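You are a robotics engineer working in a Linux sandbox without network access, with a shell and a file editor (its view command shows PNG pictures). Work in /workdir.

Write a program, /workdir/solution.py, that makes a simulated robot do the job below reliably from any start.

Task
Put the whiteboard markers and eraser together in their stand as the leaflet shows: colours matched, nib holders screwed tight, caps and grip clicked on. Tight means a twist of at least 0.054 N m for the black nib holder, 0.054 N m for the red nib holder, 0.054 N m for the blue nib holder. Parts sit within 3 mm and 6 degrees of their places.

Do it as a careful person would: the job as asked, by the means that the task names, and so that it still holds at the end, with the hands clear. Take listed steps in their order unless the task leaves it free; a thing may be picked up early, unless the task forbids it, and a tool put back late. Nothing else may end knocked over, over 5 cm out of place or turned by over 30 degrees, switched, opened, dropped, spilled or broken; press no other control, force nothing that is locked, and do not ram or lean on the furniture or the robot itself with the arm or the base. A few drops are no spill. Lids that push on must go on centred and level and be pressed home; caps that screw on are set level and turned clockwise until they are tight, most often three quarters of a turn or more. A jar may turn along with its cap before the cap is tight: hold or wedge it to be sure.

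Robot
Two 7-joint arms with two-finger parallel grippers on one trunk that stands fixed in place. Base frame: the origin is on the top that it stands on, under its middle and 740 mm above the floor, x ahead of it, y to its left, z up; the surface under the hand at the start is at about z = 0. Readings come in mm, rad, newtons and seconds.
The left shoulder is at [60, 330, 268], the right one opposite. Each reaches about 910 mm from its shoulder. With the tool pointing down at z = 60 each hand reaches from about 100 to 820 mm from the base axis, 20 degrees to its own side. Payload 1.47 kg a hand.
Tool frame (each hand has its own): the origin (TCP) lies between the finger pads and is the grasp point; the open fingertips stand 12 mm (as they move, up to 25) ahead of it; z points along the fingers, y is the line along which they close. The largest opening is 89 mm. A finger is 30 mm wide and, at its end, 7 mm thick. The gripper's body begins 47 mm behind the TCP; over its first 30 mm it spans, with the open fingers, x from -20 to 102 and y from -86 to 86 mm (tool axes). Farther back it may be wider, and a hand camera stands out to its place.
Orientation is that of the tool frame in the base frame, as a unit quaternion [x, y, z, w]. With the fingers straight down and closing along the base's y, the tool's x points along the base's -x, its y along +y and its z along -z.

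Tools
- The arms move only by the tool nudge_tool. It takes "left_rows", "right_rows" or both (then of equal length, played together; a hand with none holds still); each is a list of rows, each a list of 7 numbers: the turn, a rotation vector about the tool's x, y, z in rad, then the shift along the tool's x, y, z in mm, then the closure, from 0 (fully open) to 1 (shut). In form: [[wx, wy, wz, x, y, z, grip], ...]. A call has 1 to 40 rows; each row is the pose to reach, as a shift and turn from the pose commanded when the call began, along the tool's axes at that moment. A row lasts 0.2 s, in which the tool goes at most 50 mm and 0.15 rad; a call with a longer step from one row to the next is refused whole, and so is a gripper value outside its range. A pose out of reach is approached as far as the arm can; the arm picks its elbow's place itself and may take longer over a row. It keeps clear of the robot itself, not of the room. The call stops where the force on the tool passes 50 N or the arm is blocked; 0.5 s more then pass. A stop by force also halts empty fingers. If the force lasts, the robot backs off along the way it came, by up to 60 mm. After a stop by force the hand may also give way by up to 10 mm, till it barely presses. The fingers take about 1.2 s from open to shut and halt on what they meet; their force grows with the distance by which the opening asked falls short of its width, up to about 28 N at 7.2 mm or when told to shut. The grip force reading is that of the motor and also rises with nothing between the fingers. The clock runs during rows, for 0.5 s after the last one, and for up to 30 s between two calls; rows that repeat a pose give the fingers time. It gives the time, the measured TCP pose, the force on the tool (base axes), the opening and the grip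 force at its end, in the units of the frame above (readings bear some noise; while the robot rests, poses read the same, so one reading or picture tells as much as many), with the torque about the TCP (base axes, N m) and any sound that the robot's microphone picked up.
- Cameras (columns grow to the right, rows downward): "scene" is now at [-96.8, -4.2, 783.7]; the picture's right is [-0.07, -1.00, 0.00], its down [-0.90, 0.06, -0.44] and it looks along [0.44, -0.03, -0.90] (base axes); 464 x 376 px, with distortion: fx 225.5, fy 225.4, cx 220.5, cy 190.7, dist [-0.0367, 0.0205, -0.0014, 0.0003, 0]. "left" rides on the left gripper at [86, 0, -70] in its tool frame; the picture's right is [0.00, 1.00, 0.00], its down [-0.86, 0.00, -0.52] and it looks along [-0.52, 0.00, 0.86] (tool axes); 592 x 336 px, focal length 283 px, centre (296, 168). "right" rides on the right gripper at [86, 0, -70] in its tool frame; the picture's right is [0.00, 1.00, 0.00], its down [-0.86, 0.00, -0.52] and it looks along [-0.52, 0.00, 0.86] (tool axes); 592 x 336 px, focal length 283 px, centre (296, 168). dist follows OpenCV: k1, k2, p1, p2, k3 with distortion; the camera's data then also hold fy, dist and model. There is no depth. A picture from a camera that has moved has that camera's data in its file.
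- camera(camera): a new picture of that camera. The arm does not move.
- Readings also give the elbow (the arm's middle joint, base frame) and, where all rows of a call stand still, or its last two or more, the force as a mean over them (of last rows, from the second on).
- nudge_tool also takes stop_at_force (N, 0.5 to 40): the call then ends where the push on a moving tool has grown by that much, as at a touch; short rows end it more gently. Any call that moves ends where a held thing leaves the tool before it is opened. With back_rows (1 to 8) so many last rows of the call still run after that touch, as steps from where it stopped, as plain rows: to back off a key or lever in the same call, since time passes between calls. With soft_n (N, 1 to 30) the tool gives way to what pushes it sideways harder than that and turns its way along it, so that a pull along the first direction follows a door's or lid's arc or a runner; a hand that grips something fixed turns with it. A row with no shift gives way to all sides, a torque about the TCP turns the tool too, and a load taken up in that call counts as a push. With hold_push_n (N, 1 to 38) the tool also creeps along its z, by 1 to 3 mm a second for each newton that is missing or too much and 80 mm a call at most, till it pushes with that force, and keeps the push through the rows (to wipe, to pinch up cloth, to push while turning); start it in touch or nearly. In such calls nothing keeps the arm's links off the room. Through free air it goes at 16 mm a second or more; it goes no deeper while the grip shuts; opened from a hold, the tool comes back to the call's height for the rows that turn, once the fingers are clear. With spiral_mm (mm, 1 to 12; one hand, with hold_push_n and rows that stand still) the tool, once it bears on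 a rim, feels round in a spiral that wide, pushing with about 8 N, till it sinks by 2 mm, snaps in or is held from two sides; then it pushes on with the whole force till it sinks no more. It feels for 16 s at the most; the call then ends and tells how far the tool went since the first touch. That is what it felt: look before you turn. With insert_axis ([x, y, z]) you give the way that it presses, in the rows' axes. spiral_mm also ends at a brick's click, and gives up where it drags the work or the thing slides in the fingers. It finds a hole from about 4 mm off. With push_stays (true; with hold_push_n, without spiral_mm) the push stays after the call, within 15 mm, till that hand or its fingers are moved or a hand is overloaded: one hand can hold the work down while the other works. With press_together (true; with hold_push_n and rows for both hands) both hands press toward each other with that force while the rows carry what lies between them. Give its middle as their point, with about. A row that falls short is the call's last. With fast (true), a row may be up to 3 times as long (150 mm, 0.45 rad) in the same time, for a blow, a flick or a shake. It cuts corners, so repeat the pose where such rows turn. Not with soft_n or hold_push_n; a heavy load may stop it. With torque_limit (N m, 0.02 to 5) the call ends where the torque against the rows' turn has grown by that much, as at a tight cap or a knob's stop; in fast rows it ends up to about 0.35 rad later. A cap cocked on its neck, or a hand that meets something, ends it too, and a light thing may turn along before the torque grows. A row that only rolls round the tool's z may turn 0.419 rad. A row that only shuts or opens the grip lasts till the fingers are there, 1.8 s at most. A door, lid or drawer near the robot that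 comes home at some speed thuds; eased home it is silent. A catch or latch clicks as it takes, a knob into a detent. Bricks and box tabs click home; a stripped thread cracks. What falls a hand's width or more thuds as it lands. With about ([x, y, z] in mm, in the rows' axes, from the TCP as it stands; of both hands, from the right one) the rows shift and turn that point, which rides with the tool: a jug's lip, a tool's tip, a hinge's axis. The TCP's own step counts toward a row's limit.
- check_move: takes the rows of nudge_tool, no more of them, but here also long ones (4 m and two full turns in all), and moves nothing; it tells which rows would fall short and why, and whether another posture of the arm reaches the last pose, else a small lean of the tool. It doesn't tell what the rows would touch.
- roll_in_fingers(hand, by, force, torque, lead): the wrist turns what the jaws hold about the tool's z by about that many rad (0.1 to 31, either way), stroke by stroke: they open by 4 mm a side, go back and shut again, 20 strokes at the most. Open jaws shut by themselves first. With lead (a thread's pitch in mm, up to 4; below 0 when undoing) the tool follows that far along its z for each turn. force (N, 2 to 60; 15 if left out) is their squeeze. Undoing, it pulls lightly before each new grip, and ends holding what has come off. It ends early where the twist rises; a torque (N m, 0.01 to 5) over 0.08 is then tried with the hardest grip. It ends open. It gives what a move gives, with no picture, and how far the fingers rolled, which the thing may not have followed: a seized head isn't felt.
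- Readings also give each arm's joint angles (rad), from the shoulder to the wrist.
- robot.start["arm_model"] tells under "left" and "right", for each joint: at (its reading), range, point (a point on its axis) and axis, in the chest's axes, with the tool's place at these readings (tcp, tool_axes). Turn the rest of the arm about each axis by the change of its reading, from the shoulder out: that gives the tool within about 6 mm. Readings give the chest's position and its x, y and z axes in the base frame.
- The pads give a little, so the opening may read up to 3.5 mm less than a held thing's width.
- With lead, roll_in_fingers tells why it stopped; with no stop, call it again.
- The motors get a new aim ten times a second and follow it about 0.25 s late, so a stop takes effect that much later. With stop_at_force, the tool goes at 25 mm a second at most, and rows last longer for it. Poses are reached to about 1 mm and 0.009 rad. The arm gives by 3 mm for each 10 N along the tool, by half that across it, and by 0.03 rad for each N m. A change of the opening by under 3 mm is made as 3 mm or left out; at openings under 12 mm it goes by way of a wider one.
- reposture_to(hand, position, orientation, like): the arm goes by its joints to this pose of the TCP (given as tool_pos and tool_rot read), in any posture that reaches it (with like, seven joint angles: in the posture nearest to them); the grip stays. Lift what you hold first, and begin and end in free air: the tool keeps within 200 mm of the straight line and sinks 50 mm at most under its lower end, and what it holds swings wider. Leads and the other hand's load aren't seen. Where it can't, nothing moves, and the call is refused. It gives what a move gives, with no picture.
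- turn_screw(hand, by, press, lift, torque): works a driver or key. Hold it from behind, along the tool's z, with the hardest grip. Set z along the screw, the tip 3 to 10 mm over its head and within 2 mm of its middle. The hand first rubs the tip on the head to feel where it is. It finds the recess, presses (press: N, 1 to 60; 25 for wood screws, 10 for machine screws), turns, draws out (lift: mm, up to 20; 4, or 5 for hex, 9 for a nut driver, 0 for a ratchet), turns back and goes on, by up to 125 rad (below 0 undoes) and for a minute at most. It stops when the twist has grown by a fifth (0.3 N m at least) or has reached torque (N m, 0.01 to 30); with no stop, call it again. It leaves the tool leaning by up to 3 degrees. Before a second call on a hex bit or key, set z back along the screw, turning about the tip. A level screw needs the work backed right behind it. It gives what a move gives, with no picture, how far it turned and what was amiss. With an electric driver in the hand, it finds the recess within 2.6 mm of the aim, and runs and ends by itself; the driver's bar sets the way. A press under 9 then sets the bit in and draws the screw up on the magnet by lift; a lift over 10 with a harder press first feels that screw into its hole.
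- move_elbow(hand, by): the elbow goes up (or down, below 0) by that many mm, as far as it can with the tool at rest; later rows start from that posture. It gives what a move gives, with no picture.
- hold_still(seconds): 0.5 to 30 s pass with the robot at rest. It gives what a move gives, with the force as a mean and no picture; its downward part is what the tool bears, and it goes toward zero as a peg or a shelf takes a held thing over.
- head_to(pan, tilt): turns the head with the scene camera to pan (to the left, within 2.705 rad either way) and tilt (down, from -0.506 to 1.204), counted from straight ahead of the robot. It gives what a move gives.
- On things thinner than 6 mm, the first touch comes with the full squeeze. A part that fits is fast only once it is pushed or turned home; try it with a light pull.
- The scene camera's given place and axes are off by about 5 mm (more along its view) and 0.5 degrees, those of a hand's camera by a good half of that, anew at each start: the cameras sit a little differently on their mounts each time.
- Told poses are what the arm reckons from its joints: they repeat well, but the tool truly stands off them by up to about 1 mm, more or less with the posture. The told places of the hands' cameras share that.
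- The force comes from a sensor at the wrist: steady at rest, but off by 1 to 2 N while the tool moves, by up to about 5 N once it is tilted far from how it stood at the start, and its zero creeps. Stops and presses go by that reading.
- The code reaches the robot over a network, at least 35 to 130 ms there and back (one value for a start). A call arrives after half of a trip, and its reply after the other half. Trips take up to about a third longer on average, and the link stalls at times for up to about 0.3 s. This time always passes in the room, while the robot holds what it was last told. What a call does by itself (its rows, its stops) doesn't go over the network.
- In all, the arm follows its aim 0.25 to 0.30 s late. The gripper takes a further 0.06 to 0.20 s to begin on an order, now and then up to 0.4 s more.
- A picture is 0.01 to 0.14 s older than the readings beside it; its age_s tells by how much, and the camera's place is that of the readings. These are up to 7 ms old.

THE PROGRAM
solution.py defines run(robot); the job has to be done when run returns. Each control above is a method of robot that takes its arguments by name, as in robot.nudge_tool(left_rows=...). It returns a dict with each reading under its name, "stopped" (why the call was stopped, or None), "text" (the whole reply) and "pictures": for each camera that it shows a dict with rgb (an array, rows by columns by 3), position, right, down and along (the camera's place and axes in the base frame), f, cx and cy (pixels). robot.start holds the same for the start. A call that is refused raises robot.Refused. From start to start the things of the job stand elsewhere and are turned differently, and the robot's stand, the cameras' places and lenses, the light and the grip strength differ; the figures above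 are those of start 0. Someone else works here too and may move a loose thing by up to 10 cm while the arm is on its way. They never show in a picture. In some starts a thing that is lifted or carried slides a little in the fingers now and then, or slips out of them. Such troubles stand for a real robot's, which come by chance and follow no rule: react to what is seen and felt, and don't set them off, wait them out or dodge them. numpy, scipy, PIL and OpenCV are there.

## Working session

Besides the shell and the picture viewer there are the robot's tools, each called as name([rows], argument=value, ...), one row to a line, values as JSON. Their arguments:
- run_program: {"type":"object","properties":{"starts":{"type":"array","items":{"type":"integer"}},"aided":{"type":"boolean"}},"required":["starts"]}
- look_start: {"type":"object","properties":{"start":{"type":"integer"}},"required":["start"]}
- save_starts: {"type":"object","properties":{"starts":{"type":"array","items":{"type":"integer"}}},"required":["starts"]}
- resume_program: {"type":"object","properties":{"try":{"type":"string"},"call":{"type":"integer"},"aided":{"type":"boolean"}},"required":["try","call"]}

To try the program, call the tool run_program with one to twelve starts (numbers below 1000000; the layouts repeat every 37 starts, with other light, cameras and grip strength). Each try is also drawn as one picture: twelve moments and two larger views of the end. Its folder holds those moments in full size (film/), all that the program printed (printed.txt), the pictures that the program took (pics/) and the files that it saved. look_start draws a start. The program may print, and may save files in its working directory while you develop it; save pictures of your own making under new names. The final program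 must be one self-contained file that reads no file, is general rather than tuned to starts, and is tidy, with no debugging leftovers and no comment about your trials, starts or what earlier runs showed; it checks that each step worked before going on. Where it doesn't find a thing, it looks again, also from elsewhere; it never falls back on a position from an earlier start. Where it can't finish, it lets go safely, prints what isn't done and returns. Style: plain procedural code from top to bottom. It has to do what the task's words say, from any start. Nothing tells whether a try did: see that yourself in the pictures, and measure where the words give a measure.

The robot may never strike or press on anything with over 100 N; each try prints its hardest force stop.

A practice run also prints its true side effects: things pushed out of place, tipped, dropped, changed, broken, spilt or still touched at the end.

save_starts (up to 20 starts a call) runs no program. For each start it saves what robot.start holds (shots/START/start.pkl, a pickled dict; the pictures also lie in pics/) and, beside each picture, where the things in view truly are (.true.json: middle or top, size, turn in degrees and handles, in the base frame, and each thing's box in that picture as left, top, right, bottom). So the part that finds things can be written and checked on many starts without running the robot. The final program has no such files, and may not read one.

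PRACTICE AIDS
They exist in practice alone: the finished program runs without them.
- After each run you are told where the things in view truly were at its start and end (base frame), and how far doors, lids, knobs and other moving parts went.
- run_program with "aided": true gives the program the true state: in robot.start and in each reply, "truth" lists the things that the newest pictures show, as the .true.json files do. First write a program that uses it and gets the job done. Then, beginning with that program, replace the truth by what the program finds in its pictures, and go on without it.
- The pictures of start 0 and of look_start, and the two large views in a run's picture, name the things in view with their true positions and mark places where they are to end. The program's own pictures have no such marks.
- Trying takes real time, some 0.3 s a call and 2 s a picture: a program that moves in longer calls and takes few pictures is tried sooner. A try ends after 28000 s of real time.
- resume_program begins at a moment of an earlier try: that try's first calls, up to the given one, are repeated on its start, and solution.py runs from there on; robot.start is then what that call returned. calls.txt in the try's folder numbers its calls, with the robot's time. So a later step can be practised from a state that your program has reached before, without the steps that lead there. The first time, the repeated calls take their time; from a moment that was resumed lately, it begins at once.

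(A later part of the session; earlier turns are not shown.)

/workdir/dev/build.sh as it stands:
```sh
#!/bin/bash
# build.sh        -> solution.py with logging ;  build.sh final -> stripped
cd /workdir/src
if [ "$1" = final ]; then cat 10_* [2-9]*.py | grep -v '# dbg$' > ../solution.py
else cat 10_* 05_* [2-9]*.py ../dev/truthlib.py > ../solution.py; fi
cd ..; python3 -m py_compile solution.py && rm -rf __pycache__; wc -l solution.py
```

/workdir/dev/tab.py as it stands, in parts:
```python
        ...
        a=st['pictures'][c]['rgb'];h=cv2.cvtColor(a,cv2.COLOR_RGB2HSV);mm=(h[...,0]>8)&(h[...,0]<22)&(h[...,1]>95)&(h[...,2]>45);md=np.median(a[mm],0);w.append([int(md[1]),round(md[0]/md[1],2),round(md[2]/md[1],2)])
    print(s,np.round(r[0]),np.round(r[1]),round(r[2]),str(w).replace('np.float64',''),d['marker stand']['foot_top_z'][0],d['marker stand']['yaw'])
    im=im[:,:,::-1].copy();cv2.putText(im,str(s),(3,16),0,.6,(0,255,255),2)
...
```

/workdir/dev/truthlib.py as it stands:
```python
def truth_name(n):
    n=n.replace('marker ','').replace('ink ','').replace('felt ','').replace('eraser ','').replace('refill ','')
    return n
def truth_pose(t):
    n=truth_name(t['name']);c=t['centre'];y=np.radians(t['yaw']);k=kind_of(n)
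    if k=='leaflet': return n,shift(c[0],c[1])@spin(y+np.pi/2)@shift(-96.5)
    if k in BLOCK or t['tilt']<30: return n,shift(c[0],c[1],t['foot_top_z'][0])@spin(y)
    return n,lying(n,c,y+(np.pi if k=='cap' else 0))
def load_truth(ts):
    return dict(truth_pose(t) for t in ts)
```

run_program(starts=[900,903], aided=true)

```text
start 900: the program ran to its end; ended at 471 s after 311 calls; force stops 0; side effects: none; picture: runs/067_start900/film.png
truly, at the start (base frame, mm): marker stand middle [260.0, 248.0, 18.0], turned -89.0 degrees; black marker barrel middle [144.0, 538.0, 48.0], turned -87.0 degrees; black ink cartridge middle [202.0, 486.0, 49.0], turned -87.0 degrees; red marker barrel middle [146.0, 483.0, 48.0], turned -87.0 degrees; red ink cartridge middle [197.0, 596.0, 49.0], turned -87.0 degrees; blue marker barrel middle [141.0, 593.0, 48.0], turned -87.0 degrees; blue ink cartridge middle [200.0, 541.0, 49.0], turned -87.0 degrees; felt pad middle [436.0, -22.0, 9.0], turned 98.0 degrees; black nib holder middle [438.0, 169.0, 9.0], turned 78.0 degrees; black marker cap middle [265.0, 25.0, 11.0], turned 63.0 degrees; red nib holder middle [357.0, 228.0, 9.0], turned -87.0 degrees; red marker cap middle [430.0, 87.0, 11.0], turned -116.0 degrees; blue nib holder middle [171.0, -86.0, 9.0], turned -90.0 degrees; blue marker cap middle [346.0, 372.0, 11.0], turned 64.0 degrees; eraser grip middle [72.0, 170.0, 10.0], turned -64.0 degrees; refill rack middle [172.0, 540.0, 15.0], turned -87.0 degrees
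truly, at the end (base frame, mm): marker stand middle [260.0, 248.0, 18.0], turned -89.0 degrees; red marker barrel middle [267.0, 310.0, 51.0], turned 68.0 degrees; felt pad middle [436.0, -22.0, 9.0], turned 98.0 degrees; black nib holder middle [438.0, 169.0, 9.0], turned 78.0 degrees; black marker cap middle [265.0, 25.0, 11.0], turned 63.0 degrees; red nib holder middle [267.0, 310.0, 110.0], turned 123.0 degrees; red marker cap middle [267.0, 310.0, 123.0], turned -45.0 degrees; blue nib holder middle [171.0, -86.0, 9.0], turned -90.0 degrees; blue marker cap middle [346.0, 372.0, 11.0], turned 64.0 degrees; eraser grip middle [72.0, 170.0, 10.0], turned -64.0 degrees; leaflet middle [597.0, 426.0, 133.0], turned -98.0 degrees
['red barrel', 'red cartridge', 'red nib holder', 'red cap']

start 903: the program ran to its end; ended at 428 s after 280 calls; force stops 0; side effects: none; picture: runs/067_start903/film.png
truly, at the start (base frame, mm): marker stand middle [270.0, 80.0, 18.0], turned -88.0 degrees; black ink cartridge middle [283.0, 337.0, 49.0], turned -90.0 degrees; felt pad middle [373.0, 173.0, 9.0], turned 114.0 degrees; black nib holder middle [124.0, 21.0, 9.0], turned 144.0 degrees; black marker cap middle [281.0, -215.0, 11.0], turned 156.0 degrees; red nib holder middle [408.0, -167.0, 9.0], turned -104.0 degrees; red marker cap middle [453.0, -56.0, 11.0], turned 102.0 degrees; blue nib holder middle [384.0, -27.0, 9.0], turned -63.0 degrees; blue marker cap middle [176.0, -269.0, 11.0], turned 41.0 degrees; eraser grip middle [203.0, -177.0, 10.0], turned 108.0 degrees; leaflet middle [601.0, 226.0, 133.0], turned -99.0 degrees; refill rack middle [255.0, 392.0, 15.0], turned -90.0 degrees
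truly, at the end (base frame, mm): marker stand middle [270.0, 80.0, 18.0], turned -88.0 degrees; black marker barrel middle [274.0, 200.0, 51.0], turned 79.0 degrees; red marker barrel middle [227.0, 337.0, 48.0], turned -90.0 degrees; red ink cartridge middle [283.0, 447.0, 49.0], turned -90.0 degrees; blue marker barrel middle [227.0, 447.0, 48.0], turned -90.0 degrees; blue ink cartridge middle [283.0, 392.0, 49.0], turned -90.0 degrees; felt pad middle [373.0, 173.0, 9.0], turned 114.0 degrees; black nib holder middle [274.0, 200.0, 110.0], turned 153.0 degrees; black marker cap middle [274.0, 200.0, 123.0], turned -25.0 degrees; red nib holder middle [408.0, -167.0, 9.0], turned -104.0 degrees; red marker cap middle [453.0, -56.0, 11.0], turned 102.0 degrees; blue nib holder middle [384.0, -27.0, 9.0], turned -63.0 degrees; blue marker cap middle [176.0, -269.0, 11.0], turned 41.0 degrees; eraser grip middle [203.0, -177.0, 10.0], turned 108.0 degrees; refill rack middle [255.0, 392.0, 15.0], turned -90.0 degrees; leaflet middle [601.0, 226.0, 133.0], turned -99.0 degrees
['black barrel', 'black cartridge', 'black nib holder', 'black cap']
```

```bash
cd /workdir && for r in runs/067_*; do echo "== $r"; sed -n '/===== .* cap/,$p' $r/log.txt | grep -vE " (picture|follow|hold|tap|bear|bare) " | grep -E "cap|FLIP|LOST|LAST" | sed 's/np.float64//g; s/  */ /g' | cut -c1-120 | head -45; done; python dev/lint.py; dev/build.sh final
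```

```text
== runs/067_start900
 314.5 ===== red cap
 341.5 hollow red cap 0.74 0.83
 341.5 noted red cap ['[-0.8 -1.9 -0.5]'] r 190 oriented 
 345.0 hollow red cap 0.85 -0.80
 345.0 noted red cap ['[-1. -1.7 -0.5]'] r 156 oriented 
 350.4 gripped red cap left 20.9 [-0.16 -0.06 -0.41] [ 2. 0.8 -0.2]
 374.1 laid red cap [320. -70. -0.]
 374.1 FLIPPED red cap
 374.1 find red cap spot [325. -75. 10.] doubt 1599
 377.3 hollow red cap 1.39 -0.95
 377.3 noted red cap ['[-0.5 0.5 -0. ]'] r 263 oriented 
 377.3 plan red cap None (0.45, (0.5), (0.47))
 380.9 tracked red cap 1.0 0.9814814814814815
 380.9 hollow red cap -0.05 1.00
 380.9 noted red cap ['[-0.2 -0.2 -0. ]'] r 197 oriented 
 380.9 noted black cap ['[ 0.2 -0.2 -0.5]'] r 231 
 386.2 gripped red cap left 20.5 [-0.56 -0.47 0.08] [-2. -1.6 0.6]
 401.3 laid red cap [ 302.65 -134.8 10.5 ]
 401.3 plan red cap right (0.0, (0.39), (0.56))
 421.3 hollow red cap -0.42 -0.79
 421.3 noted red cap ['[-3.5 -0.1 -0.5]'] r 164 oriented 
 421.3 moved red cap [ 302.65 -134.8 10.5 ] [ 298.16 -135.99 10.5 ]
 421.3 plan red cap right (0.0, (0.26), (0.53))
 423.4 hollow red cap -0.47 -0.78
 423.4 noted red cap ['[-3.5 -0.2 -0.5]'] r 161 oriented 
 428.6 gripped red cap right 20.5 [ 0.24 -0.9 0.19] [ 0.1 -0.3 0.5]
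 436.4 noted blue cap ['[-2. -1.3 -0.5]'] r 302 
 441.3 down cap True [ 0.11 0.73 -3.21] [ 0. -0.2 2.7] 20.5
 452.5 noted blue cap ['[-1.6 -1.3 -0.5]'] r 309 
 452.5 shown red cap 1.00
 458.8 press red cap [ 0.45 -0.05 0.2 ] [-0.3 -0.1 1. ]
== runs/067_start903
 254.3 ===== black cap
 259.7 tracked black cap 1.0 0.8026315789473685
 259.7 hollow black cap -0.70 -0.82
 259.7 noted black cap ['[ 1.6 0.8 -0.5]'] r 188 oriented 
 281.5 tracked black cap 0.6767676767676768 0.99
 281.5 hollow black cap 0.51 -0.78
 281.5 noted black cap ['[-1.5 1.4 -0.5]'] r 155 oriented 
 289.3 gripped black cap left 20.7 [ 0.56 0.04 -0.41] [ 0.1 -0.1 -0.2]
 307.6 laid black cap [560. -70. 0.]
 307.6 FLIPPED black cap
 307.6 find black cap spot [550. -75. 10.] doubt 1568
 320.3 hollow red cap -0.12 0.56
 320.3 noted red cap ? r 329 
 320.3 hollow black cap 3.43 -0.78
 320.3 noted black cap ? r 262 oriented 
 320.3 plan black cap None (0.0, (0.34), (0.39))
 327.9 noted red cap ? r 231 
 327.9 hollow black cap 0.21 1.00
 327.9 noted black cap ? r 196 oriented 
 334.3 gripped black cap right 20.7 [-0.04 -0.56 -0.42] [-0.3 0.6 0.5]
 351.0 laid black cap [143.25 7.7 10.5 ]
 351.0 plan black cap left (0.0, (0.74), (0.62))
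 367.7 tracked black cap 0.7448979591836735 0.98989898989899
 367.7 hollow black cap -0.70 -0.78
 367.7 noted black cap ['[ 0.8 -2.2 -0.5]'] r 157 oriented 
 374.7 gripped black cap left 20.7 [-0.55 0.66 -0.31] [-0.5 -0.5 -0.5]
 387.8 down cap True [0.22 0.36 1.29] [-0.1 0. 1.1] 20.7
 409.2 shown black cap 0.99
 416.2 press black cap [0.23 0.21 1.3 ] [0.2 0.2 0.8]
unused globals ['run']
2331 solution.py
```

```bash
cd /workdir && cp solution.py /tmp/final_068.py && grep -nE "dbg|note\(|truth|pickle|open\(" solution.py | head; head -12 solution.py
```

```text
"""Puts the whiteboard markers and the eraser together in their stand.

Lengths are in mm, angles in rad, forces in N. A pose is a 4 x 4 matrix in the base frame. The pose
of a part has its origin in the middle of the end that goes down, and its z toward the other end.
"""
import itertools
import re

import cv2
import numpy as np
from scipy.optimize import linear_sum_assignment
from scipy.spatial.transform import Rotation
```

run_program(starts=[1012,1013,1014,1015,1016,1017,1018,1019,1020,1021,1022,1023])

```text
start 1012: the program ran to its end; ended at 1252 s after 812 calls; force stops 0; side effects: none; picture: runs/068_start1012/film.png
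truly, at the start (base frame, mm): marker stand middle [329.0, -253.0, 18.0], turned 101.0 degrees; black marker barrel middle [154.0, -68.0, 48.0], turned -82.0 degrees; black ink cartridge middle [217.0, -115.0, 49.0], turned -82.0 degrees; red marker barrel middle [161.0, -122.0, 48.0], turned -82.0 degrees; red ink cartridge middle [202.0, -6.0, 49.0], turned -82.0 degrees; blue marker barrel middle [146.0, -13.0, 48.0], turned -82.0 degrees; blue ink cartridge middle [209.0, -60.0, 49.0], turned -82.0 degrees; felt pad middle [431.0, -550.0, 9.0], turned -4.0 degrees; black nib holder middle [209.0, -497.0, 9.0], turned -159.0 degrees; black marker cap middle [463.0, -444.0, 11.0], turned -163.0 degrees; red nib holder middle [32.0, -569.0, 9.0], turned -48.0 degrees; red marker cap middle [142.0, -214.0, 11.0], turned 55.0 degrees; blue nib holder middle [185.0, -322.0, 9.0], turned 164.0 degrees; blue marker cap middle [55.0, -439.0, 11.0], turned -36.0 degrees; eraser grip middle [306.0, -491.0, 10.0], turned 153.0 degrees; leaflet middle [529.0, -79.0, 133.0], turned -85.0 degrees
truly, at the end (base frame, mm): marker stand middle [329.0, -253.0, 18.0], turned 101.0 degrees; black marker barrel middle [344.0, -372.0, 51.0], turned 37.0 degrees; red marker barrel middle [333.0, -316.0, 51.0], turned -166.0 degrees; blue marker barrel middle [322.0, -258.0, 51.0], turned 68.0 degrees; felt pad middle [314.0, -166.0, 40.0], turned 101.0 degrees; black marker cap middle [344.0, -372.0, 123.0], turned -96.0 degrees; red marker cap middle [333.0, -316.0, 123.0], turned -67.0 degrees; blue nib holder middle [322.0, -258.0, 110.0], turned -90.0 degrees; blue marker cap middle [322.0, -258.0, 123.0], turned 59.0 degrees; eraser grip middle [314.0, -166.0, 55.0],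 turned -79.0 degrees
The markers and the eraser are together in their stand.

start 1013: the program ran to its end; ended at 996 s after 661 calls; force stops 0; side effects: none; picture: runs/068_start1013/film.png
truly, at the start (base frame, mm): marker stand middle [275.0, 50.0, 18.0], turned -90.0 degrees; black marker barrel middle [365.0, 273.0, 48.0], turned -92.0 degrees; black ink cartridge middle [419.0, 216.0, 49.0], turned -92.0 degrees; red marker barrel middle [363.0, 218.0, 48.0], turned -92.0 degrees; red ink cartridge middle [423.0, 326.0, 49.0], turned -92.0 degrees; blue marker barrel middle [367.0, 328.0, 48.0], turned -92.0 degrees; blue ink cartridge middle [421.0, 271.0, 49.0], turned -92.0 degrees; felt pad middle [78.0, -157.0, 9.0], turned -30.0 degrees; black nib holder middle [235.0, -183.0, 9.0], turned -152.0 degrees; black marker cap middle [202.0, 49.0, 11.0], turned 178.0 degrees; red nib holder middle [422.0, 63.0, 9.0], turned 152.0 degrees; red marker cap middle [352.0, -113.0, 11.0], turned -93.0 degrees; blue nib holder middle [358.0, -382.0, 9.0], turned -41.0 degrees; blue marker cap middle [433.0, -204.0, 11.0], turned -133.0 degrees; eraser grip middle [126.0, -44.0, 10.0], turned 88.0 degrees; leaflet middle [627.0, -20.0, 133.0], turned -80.0 degrees
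truly, at the end (base frame, mm): marker stand middle [275.0, 50.0, 18.0], turned -90.0 degrees; black marker barrel middle [283.0, 170.0, 51.0], turned 64.0 degrees; red marker barrel middle [283.0, 112.0, 51.0], turned 93.0 degrees; blue marker barrel middle [283.0, 54.0, 51.0], turned 59.0 degrees; felt pad middle [275.0, -37.0, 40.0], turned 90.0 degrees; black marker cap middle [283.0, 170.0, 123.0], turned -179.0 degrees; red marker cap middle [283.0, 112.0, 123.0], turned -30.0 degrees; blue nib holder middle [283.0, 54.0, 110.0], turned 172.0 degrees; blue marker cap middle [283.0, 54.0, 123.0], turned -38.0 degrees; eraser grip middle [275.0, -37.0, 55.0], turned 90.0 degrees
The markers and the eraser are together in their stand.

start 1014: the program ran to its end; ended at 1153 s after 754 calls; force stops 0; side effects: none; picture: runs/068_start1014/film.png
truly, at the start (base frame, mm): marker stand middle [270.0, 80.0, 18.0], turned -88.0 degrees; black marker barrel middle [227.0, 392.0, 48.0], turned -90.0 degrees; black ink cartridge middle [283.0, 337.0, 49.0], turned -90.0 degrees; red marker barrel middle [227.0, 337.0, 48.0], turned -90.0 degrees; red ink cartridge middle [283.0, 447.0, 49.0], turned -90.0 degrees; blue marker barrel middle [227.0, 447.0, 48.0], turned -90.0 degrees; blue ink cartridge middle [283.0, 392.0, 49.0], turned -90.0 degrees; felt pad middle [373.0, 173.0, 9.0], turned 114.0 degrees; black nib holder middle [124.0, 21.0, 9.0], turned 144.0 degrees; black marker cap middle [281.0, -215.0, 11.0], turned 156.0 degrees; red nib holder middle [408.0, -167.0, 9.0], turned -104.0 degrees; red marker cap middle [453.0, -56.0, 11.0], turned 102.0 degrees; blue nib holder middle [384.0, -27.0, 9.0], turned -63.0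 degrees; blue marker cap middle [176.0, -268.0, 11.0], turned 41.0 degrees; eraser grip middle [203.0, -177.0, 10.0], turned 108.0 degrees; refill rack middle [255.0, 392.0, 15.0], turned -90.0 degrees
truly, at the end (base frame, mm): marker stand middle [270.0, 80.0, 18.0], turned -88.0 degrees; black marker barrel middle [274.0, 201.0, 51.0], turned 52.0 degrees; red marker barrel middle [276.0, 143.0, 51.0], turned 123.0 degrees; blue marker barrel middle [278.0, 85.0, 51.0], turned 113.0 degrees; felt pad middle [273.0, -8.0, 40.0], turned 92.0 degrees; black marker cap middle [274.0, 201.0, 123.0], turned -172.0 degrees; red marker cap middle [276.0, 143.0, 123.0], turned -167.0 degrees; blue nib holder middle [278.0, 85.0, 110.0], turned 130.0 degrees; blue marker cap middle [278.0, 85.0, 123.0], turned -156.0 degrees; eraser grip middle [273.0, -8.0, 55.0], turned 92.0 degrees
The markers and the eraser are together in their stand.

start 1015: the program ran to its end; ended at 1120 s after 701 calls; force stops 0; side effects: none; picture: runs/068_start1015/film.png
truly, at the start (base frame, mm): marker stand middle [192.0, -29.0, 18.0], turned 133.0 degrees; black marker barrel middle [385.0, 165.0, 48.0], turned -82.0 degrees; black ink cartridge middle [449.0, 119.0, 49.0], turned -82.0 degrees; red marker barrel middle [393.0, 111.0, 48.0], turned -82.0 degrees; red ink cartridge middle [433.0, 228.0, 49.0], turned -82.0 degrees; blue marker barrel middle [377.0, 220.0, 48.0], turned -82.0 degrees; blue ink cartridge middle [441.0, 174.0, 49.0], turned -82.0 degrees; felt pad middle [432.0, -143.0, 9.0], turned 69.0 degrees; black marker cap middle [382.0, -271.0, 11.0], turned 101.0 degrees; red nib holder middle [251.0, -411.0, 9.0], turned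 -70.0 degrees; red marker cap middle [449.0, -259.0, 11.0], turned 179.0 degrees; blue nib holder middle [302.0, -262.0, 9.0], turned 118.0 degrees; blue marker cap middle [293.0, -351.0, 11.0], turned -173.0 degrees; eraser grip middle [372.0, -477.0, 10.0], turned 42.0 degrees; refill rack middle [413.0, 170.0, 15.0], turned -82.0 degrees; leaflet middle [599.0, 55.0, 133.0], turned -88.0 degrees
truly, at the end (base frame, mm): marker stand middle [189.0, -26.0, 18.0], turned 133.0 degrees; black marker barrel middle [266.0, -119.0, 51.0], turned 74.0 degrees; red marker barrel middle [226.0, -77.0, 51.0], turned 85.0 degrees; blue marker barrel middle [186.0, -35.0, 51.0], turned 74.0 degrees; felt pad middle [129.0, 37.0, 40.0], turned 133.0 degrees; black marker cap middle [266.0, -119.0, 123.0], turned 118.0 degrees; red nib holder middle [226.0, -77.0, 110.0], turned -37.0 degrees; red marker cap middle [226.0, -77.0, 123.0], turned 138.0 degrees; blue nib holder middle [186.0, -35.0, 110.0], turned -119.0 degrees; blue marker cap middle [186.0, -35.0, 123.0], turned 13.0 degrees; eraser grip middle [129.0, 37.0, 55.0], turned 133.0 degrees
The markers and the eraser are together in their stand.

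start 1016: the program ran to its end; ended at 1127 s after 758 calls; force stops 0; side effects: none; picture: runs/068_start1016/film.png
truly, at the start (base frame, mm): marker stand middle [271.0, -41.0, 18.0], turned 80.0 degrees; black marker barrel middle [241.0, 268.0, 48.0], turned -73.0 degrees; black ink cartridge middle [311.0, 232.0, 49.0], turned -73.0 degrees; red marker barrel middle [257.0, 216.0, 48.0], turned -73.0 degrees; red ink cartridge middle [278.0, 337.0, 49.0], turned -73.0 degrees; blue marker barrel middle [225.0, 321.0, 48.0], turned -73.0 degrees; blue ink cartridge middle [295.0, 285.0, 49.0], turned -73.0 degrees; felt pad middle [408.0, 0.0, 9.0], turned -2.0 degrees; black nib holder middle [173.0, -287.0, 9.0], turned -48.0 degrees; black marker cap middle [347.0, -279.0, 11.0], turned 164.0 degrees; red nib holder middle [52.0, -194.0, 9.0], turned -89.0 degrees; red marker cap middle [106.0, -23.0, 11.0], turned -132.0 degrees; blue nib holder middle [167.0, -224.0, 9.0], turned -125.0 degrees; blue marker cap middle [319.0, -339.0, 11.0], turned 88.0 degrees; eraser grip middle [491.0, -218.0, 10.0], turned 46.0 degrees; refill rack middle [268.0, 277.0, 15.0], turned -73.0 degrees
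truly, at the end (base frame, mm): marker stand middle [270.0, -44.0, 18.0], turned 81.0 degrees; black marker barrel middle [242.0, -161.0, 51.0], turned -129.0 degrees; red marker barrel middle [252.0, -104.0, 51.0], turned 61.0 degrees; blue marker barrel middle [262.0, -47.0, 51.0], turned 142.0 degrees; felt pad middle [285.0, 42.0, 40.0], turned 81.0 degrees; black nib holder middle [242.0, -161.0, 110.0], turned -79.0 degrees; black marker cap middle [242.0, -161.0, 123.0], turned -36.0 degrees; red nib holder middle [252.0, -104.0, 110.0], turned 163.0 degrees; red marker cap middle [252.0, -104.0, 123.0], turned 141.0 degrees; blue nib holder middle [262.0, -47.0, 110.0], turned 176.0 degrees; blue marker cap middle [262.0, -47.0, 123.0], turned 156.0 degrees; eraser grip middle [285.0, 42.0, 55.0], turned 81.0 degrees
The markers and the eraser are together in their stand.

start 1017: the program ran to its end; ended at 959 s after 663 calls; force stops 0; side effects: none; picture: runs/068_start1017/film.png
truly, at the start (base frame, mm): marker stand middle [287.0, 88.0, 18.0], turned -82.0 degrees; black marker barrel middle [330.0, 410.0, 48.0], turned -60.0 degrees; black ink cartridge middle [406.0, 391.0, 49.0], turned -60.0 degrees; red marker barrel middle [358.0, 363.0, 48.0], turned -60.0 degrees; red ink cartridge middle [351.0, 486.0, 49.0], turned -60.0 degrees; blue ink cartridge middle [378.0, 439.0, 49.0], turned -60.0 degrees; felt pad middle [399.0, -54.0, 9.0], turned 74.0 degrees; black nib holder middle [187.0, -32.0, 9.0], turned 118.0 degrees; black marker cap middle [508.0, -232.0, 11.0], turned 152.0 degrees; red nib holder middle [183.0, -182.0, 9.0], turned -46.0 degrees; red marker cap middle [318.0, -113.0, 11.0], turned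 -111.0 degrees; blue nib holder middle [392.0, 185.0, 9.0], turned 148.0 degrees; blue marker cap middle [404.0, 35.0, 11.0], turned -75.0 degrees; eraser grip middle [138.0, 124.0, 10.0], turned -143.0 degrees; leaflet middle [620.0, 109.0, 133.0], turned -102.0 degrees; refill rack middle [354.0, 424.0, 15.0], turned -60.0 degrees
truly, at the end (base frame, mm): marker stand middle [287.0, 89.0, 18.0], turned -82.0 degrees; black marker barrel middle [279.0, 208.0, 51.0], turned 141.0 degrees; red marker barrel middle [287.0, 151.0, 51.0], turned 78.0 degrees; red ink cartridge middle [286.0, 151.0, 56.0], turned 94.0 degrees; blue marker barrel middle [294.0, 94.0, 51.0], turned 81.0 degrees; felt pad middle [299.0, 2.0, 40.0], turned -83.0 degrees; black nib holder middle [279.0, 208.0, 110.0], turned 51.0 degrees; black marker cap middle [279.0, 208.0, 123.0], turned -173.0 degrees; red nib holder middle [287.0, 151.0, 110.0], turned 57.0 degrees; red marker cap middle [287.0, 151.0, 123.0], turned -159.0 degrees; blue nib holder middle [294.0, 94.0, 110.0], turned 158.0 degrees; blue marker cap middle [294.0, 94.0, 123.0], turned -36.0 degrees; eraser grip middle [299.0, 2.0, 55.0], turned 97.0 degrees
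The markers and the eraser are together in their stand.

start 1018: the program ran to its end; ended at 1117 s after 731 calls; force stops 0; side effects: none; picture: runs/068_start1018/film.png
truly, at the start (base frame, mm): marker stand middle [264.0, -157.0, 18.0], turned -89.0 degrees; black marker barrel middle [364.0, 155.0, 48.0], turned -102.0 degrees; black ink cartridge middle [407.0, 90.0, 49.0], turned -102.0 degrees; red marker barrel middle [353.0, 101.0, 48.0], turned -102.0 degrees; red ink cartridge middle [430.0, 197.0, 49.0], turned -102.0 degrees; blue marker barrel middle [375.0, 209.0, 48.0], turned -102.0 degrees; blue ink cartridge middle [419.0, 144.0, 49.0], turned -102.0 degrees; felt pad middle [398.0, -167.0, 9.0], turned 3.0 degrees; black nib holder middle [361.0, -248.0, 9.0], turned -166.0 degrees; red nib holder middle [155.0, -78.0, 9.0], turned 117.0 degrees; red marker cap middle [404.0, -331.0, 11.0], turned 65.0 degrees; blue marker cap middle [186.0, -189.0, 11.0], turned 99.0 degrees; eraser grip middle [298.0, -457.0, 10.0], turned 104.0 degrees; leaflet middle [587.0, -20.0, 133.0], turned -94.0 degrees; refill rack middle [391.0, 149.0, 15.0], turned -102.0 degrees
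truly, at the end (base frame, mm): marker stand middle [264.0, -157.0, 18.0], turned -89.0 degrees; black marker barrel middle [270.0, -37.0, 51.0], turned 40.0 degrees; red marker barrel middle [271.0, -95.0, 51.0], turned 80.0 degrees; blue marker barrel middle [271.0, -153.0, 51.0], turned 42.0 degrees; felt pad middle [264.0, -245.0, 40.0], turned -89.0 degrees; black nib holder middle [270.0, -37.0, 110.0], turned -109.0 degrees; black marker cap middle [270.0, -37.0, 123.0], turned -18.0 degrees; red nib holder middle [271.0, -95.0, 110.0], turned 171.0 degrees; red marker cap middle [271.0, -95.0, 123.0], turned 156.0 degrees; blue nib holder middle [271.0, -153.0, 110.0], turned 173.0 degrees; blue marker cap middle [271.0, -153.0, 123.0], turned -179.0 degrees; eraser grip middle [264.0, -245.0, 55.0], turned 91.0 degrees
The markers and the eraser are together in their stand.

start 1019: the program ran to its end; ended at 1025 s after 651 calls; force stops 0; side effects: none; picture: runs/068_start1019/film.png
truly, at the start (base frame, mm): marker stand middle [306.0, 43.0, 18.0], turned -94.0 degrees; black marker barrel middle [315.0, 408.0, 48.0], turned -95.0 degrees; black ink cartridge middle [366.0, 348.0, 49.0], turned -95.0 degrees; red marker barrel middle [310.0, 353.0, 48.0], turned -95.0 degrees; red ink cartridge middle [375.0, 458.0, 49.0], turned -95.0 degrees; blue marker barrel middle [319.0, 462.0, 48.0], turned -95.0 degrees; blue ink cartridge middle [370.0, 403.0, 49.0], turned -95.0 degrees; felt pad middle [178.0, 25.0, 9.0], turned -135.0 degrees; black nib holder middle [413.0, -13.0, 9.0], turned -69.0 degrees; black marker cap middle [273.0, -321.0, 11.0], turned -169.0 degrees; red nib holder middle [190.0, 213.0, 9.0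], turned -38.0 degrees; red marker cap middle [537.0, -224.0, 11.0], turned -133.0 degrees; blue nib holder middle [307.0, -248.0, 9.0], turned 90.0 degrees; blue marker cap middle [174.0, -251.0, 11.0], turned 135.0 degrees; eraser grip middle [425.0, -152.0, 10.0], turned -153.0 degrees; leaflet middle [609.0, 46.0, 133.0], turned -92.0 degrees
truly, at the end (base frame, mm): marker stand middle [306.0, 43.0, 18.0], turned -94.0 degrees; black marker barrel middle [322.0, 162.0, 51.0], turned 55.0 degrees; red marker barrel middle [319.0, 104.0, 51.0], turned 63.0 degrees; blue marker barrel middle [314.0, 46.0, 51.0], turned 70.0 degrees; felt pad middle [300.0, -45.0, 40.0], turned 86.0 degrees; black nib holder middle [322.0, 162.0, 110.0], turned -84.0 degrees; black marker cap middle [322.0, 162.0, 123.0], turned -166.0 degrees; red nib holder middle [319.0, 104.0, 110.0], turned 6.0 degrees; red marker cap middle [319.0, 104.0, 123.0], turned -166.0 degrees; blue nib holder middle [314.0, 46.0, 110.0], turned 163.0 degrees; blue marker cap middle [314.0, 46.0, 123.0], turned -48.0 degrees; eraser grip middle [300.0, -45.0, 55.0], turned 86.0 degrees
The markers and the eraser are together in their stand.

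start 1020: the program ran to its end; ended at 993 s after 687 calls; force stops 0; side effects: none; picture: runs/068_start1020/film.png
truly, at the start (base frame, mm): marker stand middle [273.0, 163.0, 18.0], turned 13.0 degrees; black marker barrel middle [285.0, 341.0, 48.0], turned -82.0 degrees; black ink cartridge middle [348.0, 295.0, 49.0], turned -82.0 degrees; red marker barrel middle [293.0, 287.0, 48.0], turned -82.0 degrees; red ink cartridge middle [332.0, 404.0, 49.0], turned -82.0 degrees; blue ink cartridge middle [340.0, 349.0, 49.0], turned -82.0 degrees; felt pad middle [313.0, 12.0, 9.0], turned 161.0 degrees; black nib holder middle [433.0, -281.0, 9.0], turned 164.0 degrees; black marker cap middle [429.0, 38.0, 11.0], turned -43.0 degrees; red nib holder middle [179.0, -109.0, 9.0], turned -123.0 degrees; red marker cap middle [329.0, -206.0, 11.0], turned -170.0 degrees; blue nib holder middle [256.0, -251.0, 9.0], turned -58.0 degrees; blue marker cap middle [482.0, -127.0, 11.0], turned -38.0 degrees; eraser grip middle [351.0, -106.0, 10.0], turned -162.0 degrees; refill rack middle [312.0, 345.0, 15.0], turned -82.0 degrees; leaflet middle [599.0, 197.0, 133.0], turned -94.0 degrees
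truly, at the end (base frame, mm): marker stand middle [274.0, 162.0, 18.0], turned 13.0 degrees; black marker barrel middle [155.0, 144.0, 51.0], turned -167.0 degrees; red marker barrel middle [211.0, 156.0, 51.0], turned 130.0 degrees; red ink cartridge middle [211.0, 156.0, 56.0], turned 43.0 degrees; blue marker barrel middle [268.0, 169.0, 51.0], turned 75.0 degrees; black nib holder middle [155.0, 144.0, 110.0], turned -178.0 degrees; black marker cap middle [155.0, 144.0, 123.0], turned -43.0 degrees; red nib holder middle [211.0, 156.0, 110.0], turned -139.0 degrees; red marker cap middle [211.0, 156.0, 123.0], turned -37.0 degrees; blue marker cap middle [268.0, 169.0, 123.0], turned -43.0 degrees; eraser grip middle [359.0, 181.0, 55.0], turned -167.0 degrees
The markers and the eraser are together in their stand.

start 1021: the program ran to its end; ended at 1088 s after 731 calls; force stops 0; side effects: none; picture: runs/068_start1021/film.png
truly, at the start (base frame, mm): marker stand middle [227.0, 92.0, 18.0], turned -87.0 degrees; black marker barrel middle [300.0, 403.0, 48.0], turned -92.0 degrees; black ink cartridge middle [354.0, 346.0, 49.0], turned -92.0 degrees; red marker barrel middle [298.0, 348.0, 48.0], turned -92.0 degrees; red ink cartridge middle [358.0, 456.0, 49.0], turned -92.0 degrees; blue marker barrel middle [302.0, 458.0, 48.0], turned -92.0 degrees; blue ink cartridge middle [356.0, 401.0, 49.0], turned -92.0 degrees; felt pad middle [393.0, -83.0, 9.0], turned -97.0 degrees; black nib holder middle [278.0, -146.0, 9.0], turned -47.0 degrees; black marker cap middle [239.0, -357.0, 11.0], turned -61.0 degrees; red nib holder middle [309.0, 36.0, 9.0], turned 72.0 degrees; red marker cap middle [149.0, -116.0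, 11.0], turned -161.0 degrees; blue nib holder middle [18.0, -148.0, 9.0], turned 45.0 degrees; blue marker cap middle [102.0, 107.0, 11.0], turned -40.0 degrees; eraser grip middle [359.0, -226.0, 10.0], turned 107.0 degrees; leaflet middle [561.0, 221.0, 133.0], turned -95.0 degrees
truly, at the end (base frame, mm): marker stand middle [223.0, 90.0, 18.0], turned -86.0 degrees; black marker barrel middle [221.0, 210.0, 51.0], turned 75.0 degrees; red marker barrel middle [226.0, 152.0, 51.0], turned 84.0 degrees; blue marker barrel middle [231.0, 94.0, 51.0], turned 38.0 degrees; felt pad middle [229.0, 3.0, 40.0], turned -85.0 degrees; black marker cap middle [221.0, 210.0, 123.0], turned 32.0 degrees; red marker cap middle [226.0, 152.0, 123.0], turned 22.0 degrees; blue nib holder middle [231.0, 94.0, 110.0], turned 155.0 degrees; blue marker cap middle [231.0, 94.0, 123.0], turned -32.0 degrees; eraser grip middle [229.0, 3.0, 55.0], turned 94.0 degrees
The markers and the eraser are together in their stand.

start 1022: the program ran to its end; ended at 1172 s after 768 calls; force stops 0; side effects: none; picture: runs/068_start1022/film.png
truly, at the start (base frame, mm): marker stand middle [282.0, -115.0, 18.0], turned -96.0 degrees; black marker barrel middle [381.0, 156.0, 48.0], turned -106.0 degrees; black ink cartridge middle [419.0, 88.0, 49.0], turned -106.0 degrees; red marker barrel middle [365.0, 103.0, 48.0], turned -106.0 degrees; red ink cartridge middle [450.0, 194.0, 49.0], turned -106.0 degrees; blue marker barrel middle [396.0, 209.0, 48.0], turned -106.0 degrees; blue ink cartridge middle [434.0, 141.0, 49.0], turned -106.0 degrees; felt pad middle [435.0, -266.0, 9.0], turned -101.0 degrees; black nib holder middle [501.0, -473.0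, 9.0], turned 120.0 degrees; black marker cap middle [74.0, -525.0, 11.0], turned -113.0 degrees; red nib holder middle [148.0, -214.0, 9.0], turned -82.0 degrees; red marker cap middle [290.0, -473.0, 11.0], turned -175.0 degrees; blue nib holder middle [221.0, -373.0, 9.0], turned -133.0 degrees; blue marker cap middle [270.0, -423.0, 11.0], turned -100.0 degrees; eraser grip middle [423.0, -402.0, 10.0], turned -4.0 degrees; leaflet middle [610.0, -178.0, 133.0], turned -94.0 degrees
truly, at the end (base frame, mm): marker stand middle [282.0, -115.0, 18.0], turned -96.0 degrees; black marker barrel middle [303.0, 4.0, 51.0], turned 72.0 degrees; red marker barrel middle [297.0, -54.0, 51.0], turned 38.0 degrees; blue marker barrel middle [291.0, -111.0, 51.0], turned 39.0 degrees; felt pad middle [273.0, -202.0, 40.0], turned -96.0 degrees; black nib holder middle [303.0, 4.0, 110.0], turned 172.0 degrees; black marker cap middle [303.0, 4.0, 123.0], turned -167.0 degrees; red nib holder middle [297.0, -54.0, 110.0], turned -171.0 degrees; red marker cap middle [297.0, -54.0, 123.0], turned 173.0 degrees; blue nib holder middle [291.0, -111.0, 110.0], turned 164.0 degrees; blue marker cap middle [291.0, -111.0, 123.0], turned -168.0 degrees; eraser grip middle [273.0, -202.0, 55.0], turned -96.0 degrees
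The markers and the eraser are together in their stand.

start 1023: the program ran to its end; ended at 1149 s after 768 calls; force stops 0; side effects: none; picture: runs/068_start1023/film.png
truly, at the start (base frame, mm): marker stand middle [174.0, -92.0, 18.0], turned -91.0 degrees; black marker barrel middle [329.0, 145.0, 48.0], turned -124.0 degrees; black ink cartridge middle [346.0, 68.0, 49.0], turned -124.0 degrees; red marker barrel middle [299.0, 99.0, 48.0], turned -124.0 degrees; red ink cartridge middle [406.0, 160.0, 49.0], turned -124.0 degrees; blue marker barrel middle [360.0, 190.0, 48.0], turned -124.0 degrees; blue ink cartridge middle [376.0, 114.0, 49.0], turned -124.0 degrees; felt pad middle [268.0, -419.0, 9.0], turned 12.0 degrees; black nib holder middle [422.0, -380.0, 9.0], turned -87.0 degrees; black marker cap middle [425.0, -285.0, 11.0], turned -171.0 degrees; red nib holder middle [377.0, -82.0, 9.0], turned 161.0 degrees; blue nib holder middle [343.0, -196.0, 9.0], turned 124.0 degrees; blue marker cap middle [349.0, -317.0, 11.0], turned -153.0 degrees; eraser grip middle [462.0, -536.0, 10.0], turned -12.0 degrees; refill rack middle [353.0, 129.0, 15.0], turned -124.0 degrees; leaflet middle [621.0, -117.0, 133.0], turned -99.0 degrees
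truly, at the end (base frame, mm): marker stand middle [175.0, -92.0, 18.0], turned -91.0 degrees; black marker barrel middle [184.0, 27.0, 51.0], turned 57.0 degrees; red marker barrel middle [183.0, -31.0, 51.0], turned 43.0 degrees; blue marker barrel middle [183.0, -89.0, 51.0], turned -23.0 degrees; felt pad middle [174.0, -180.0, 40.0], turned 89.0 degrees; black nib holder middle [184.0, 27.0, 110.0], turned 168.0 degrees; black marker cap middle [184.0, 27.0, 123.0], turned -18.0 degrees; red nib holder middle [183.0, -31.0, 110.0], turned 177.0 degrees; red marker cap middle [183.0, -31.0, 123.0], turned 22.0 degrees; blue marker cap middle [183.0, -89.0, 123.0], turned -3.0 degrees; eraser grip middle [174.0, -180.0, 55.0], turned -91.0 degrees
The markers and the eraser are together in their stand.
```

```bash
cd /workdir && cmp solution.py /tmp/final_068.py && ls runs/068_start1012 | head; head -5 runs/068_start1012/calls.txt | cut -c1-220; for d in runs/068_start*; do echo "$(basename $d) printed: $(cat $d/printed.txt | tr '\n' '|') thud $(grep -ci thud $d/calls.txt) left $(grep -ciE 'left the|slip' $d/calls.txt) snap $(grep -ci snap $d/calls.txt)"; done; grep -n -B14 -A10 "has slipped" src/30_motion.py | grep -v dbg
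```

```text
calls.txt
film
film.png
pics
printed.txt
solution.py
1 1.8 s reposture_to
2 3.9 s reposture_to
3 3.9 s camera
4 6.4 s reposture_to
5 6.4 s camera
068_start1012 printed: The markers and the eraser are together in their stand.| thud 0 left 0 snap 0
068_start1013 printed: The markers and the eraser are together in their stand.| thud 0 left 0 snap 0
068_start1014 printed: The markers and the eraser are together in their stand.| thud 0 left 0 snap 0
068_start1015 printed: The markers and the eraser are together in their stand.| thud 0 left 0 snap 0
068_start1016 printed: The markers and the eraser are together in their stand.| thud 0 left 0 snap 0
068_start1017 printed: The markers and the eraser are together in their stand.| thud 0 left 0 snap 0
068_start1018 printed: The markers and the eraser are together in their stand.| thud 0 left 0 snap 0
068_start1019 printed: The markers and the eraser are together in their stand.| thud 0 left 0 snap 0
068_start1020 printed: The markers and the eraser are together in their stand.| thud 0 left 0 snap 0
068_start1021 printed: The markers and the eraser are together in their stand.| thud 0 left 0 snap 0
068_start1022 printed: The markers and the eraser are together in their stand.| thud 0 left 0 snap 0
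068_start1023 printed: The markers and the eraser are together in their stand.| thud 0 left 0 snap 0
4-    """Call a control and keep its readings; None if it is refused."""
5-    try:
6-        reply = getattr(robot, control)(**arguments)
7-    except robot.Refused:
9-        return None
10-    now.update({key: value for key, value in reply.items() if key != "pictures"})
11-    sounds.extend(word for line in reply["text"].splitlines() if "heard" in line for word in re.findall("[a-z]+", line))
15-    for hand in [hand for hand in held if width_of(hand) < 6 or "left the tool" in (reply["stopped"] or "")]:
17-        name, grasp = held.pop(hand)
18:        print("The " + name + " has slipped out of the fingers.")
19-        last_seen[name] = let_go_at[name] = middle_of(name, tool_of(hand) @ grasp)
20-        oriented.pop(name, None)
21-    return reply
22-
23-
24-def joints_of(hand):
25-    return np.array(now[hand + "_joint angles"], float)
26-
27-
28-def tool_of(hand):
```

View /workdir/runs/068_start1012/film.png

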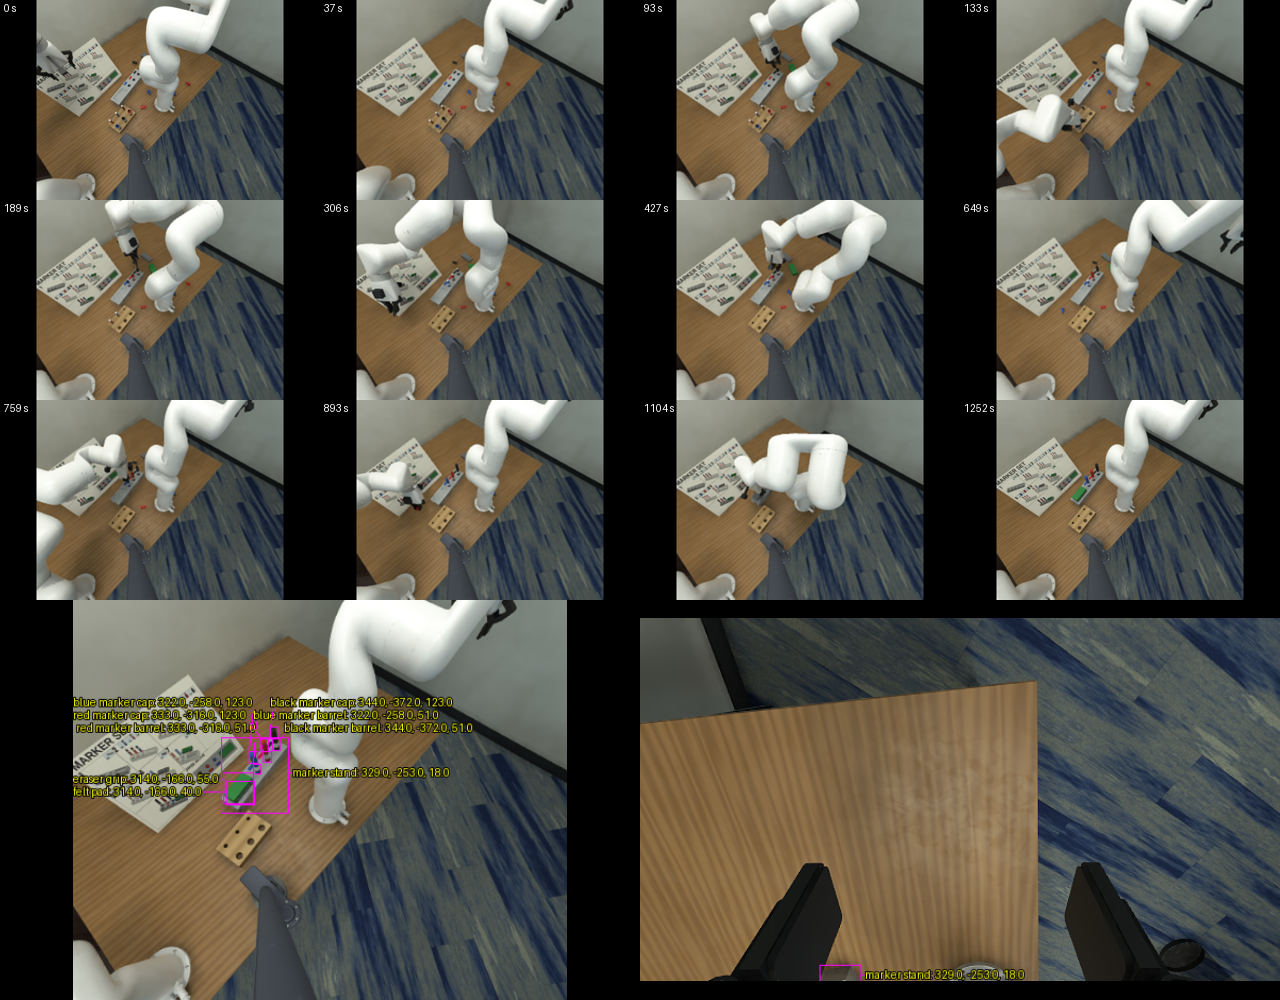

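```bash
cd /workdir && ls runs/068_start1012/film && python - <<'EOF'
from PIL import Image, ImageDraw
import glob
ds=sorted(glob.glob('runs/068_start*'))
for part in (0,1):
    W=Image.new('RGB',(3*620,2*502))
    for i,d in enumerate(ds[6*part:6*part+6]):
        f=sorted(p for p in glob.glob(d+'/film/*.png') if p.split('/')[-1][0].isdigit())[-1]
        im=Image.open(f).convert('RGB').resize((620,502),Image.LANCZOS)
        ImageDraw.Draw(im).text((5,5),d[-4:]+' '+f.split('/')[-1],fill=(255,255,0))
        W.paste(im,(620*(i%3),502*(i//3)))
    W.save(f'view/end068_{part}.png')
EOF
```

```text
00_0s.png
01_37s.png
02_93s.png
03_133s.png
04_189s.png
05_306s.png
06_427s.png
07_649s.png
08_759s.png
09_893s.png
10_1104s.png
11_1252s.png
```

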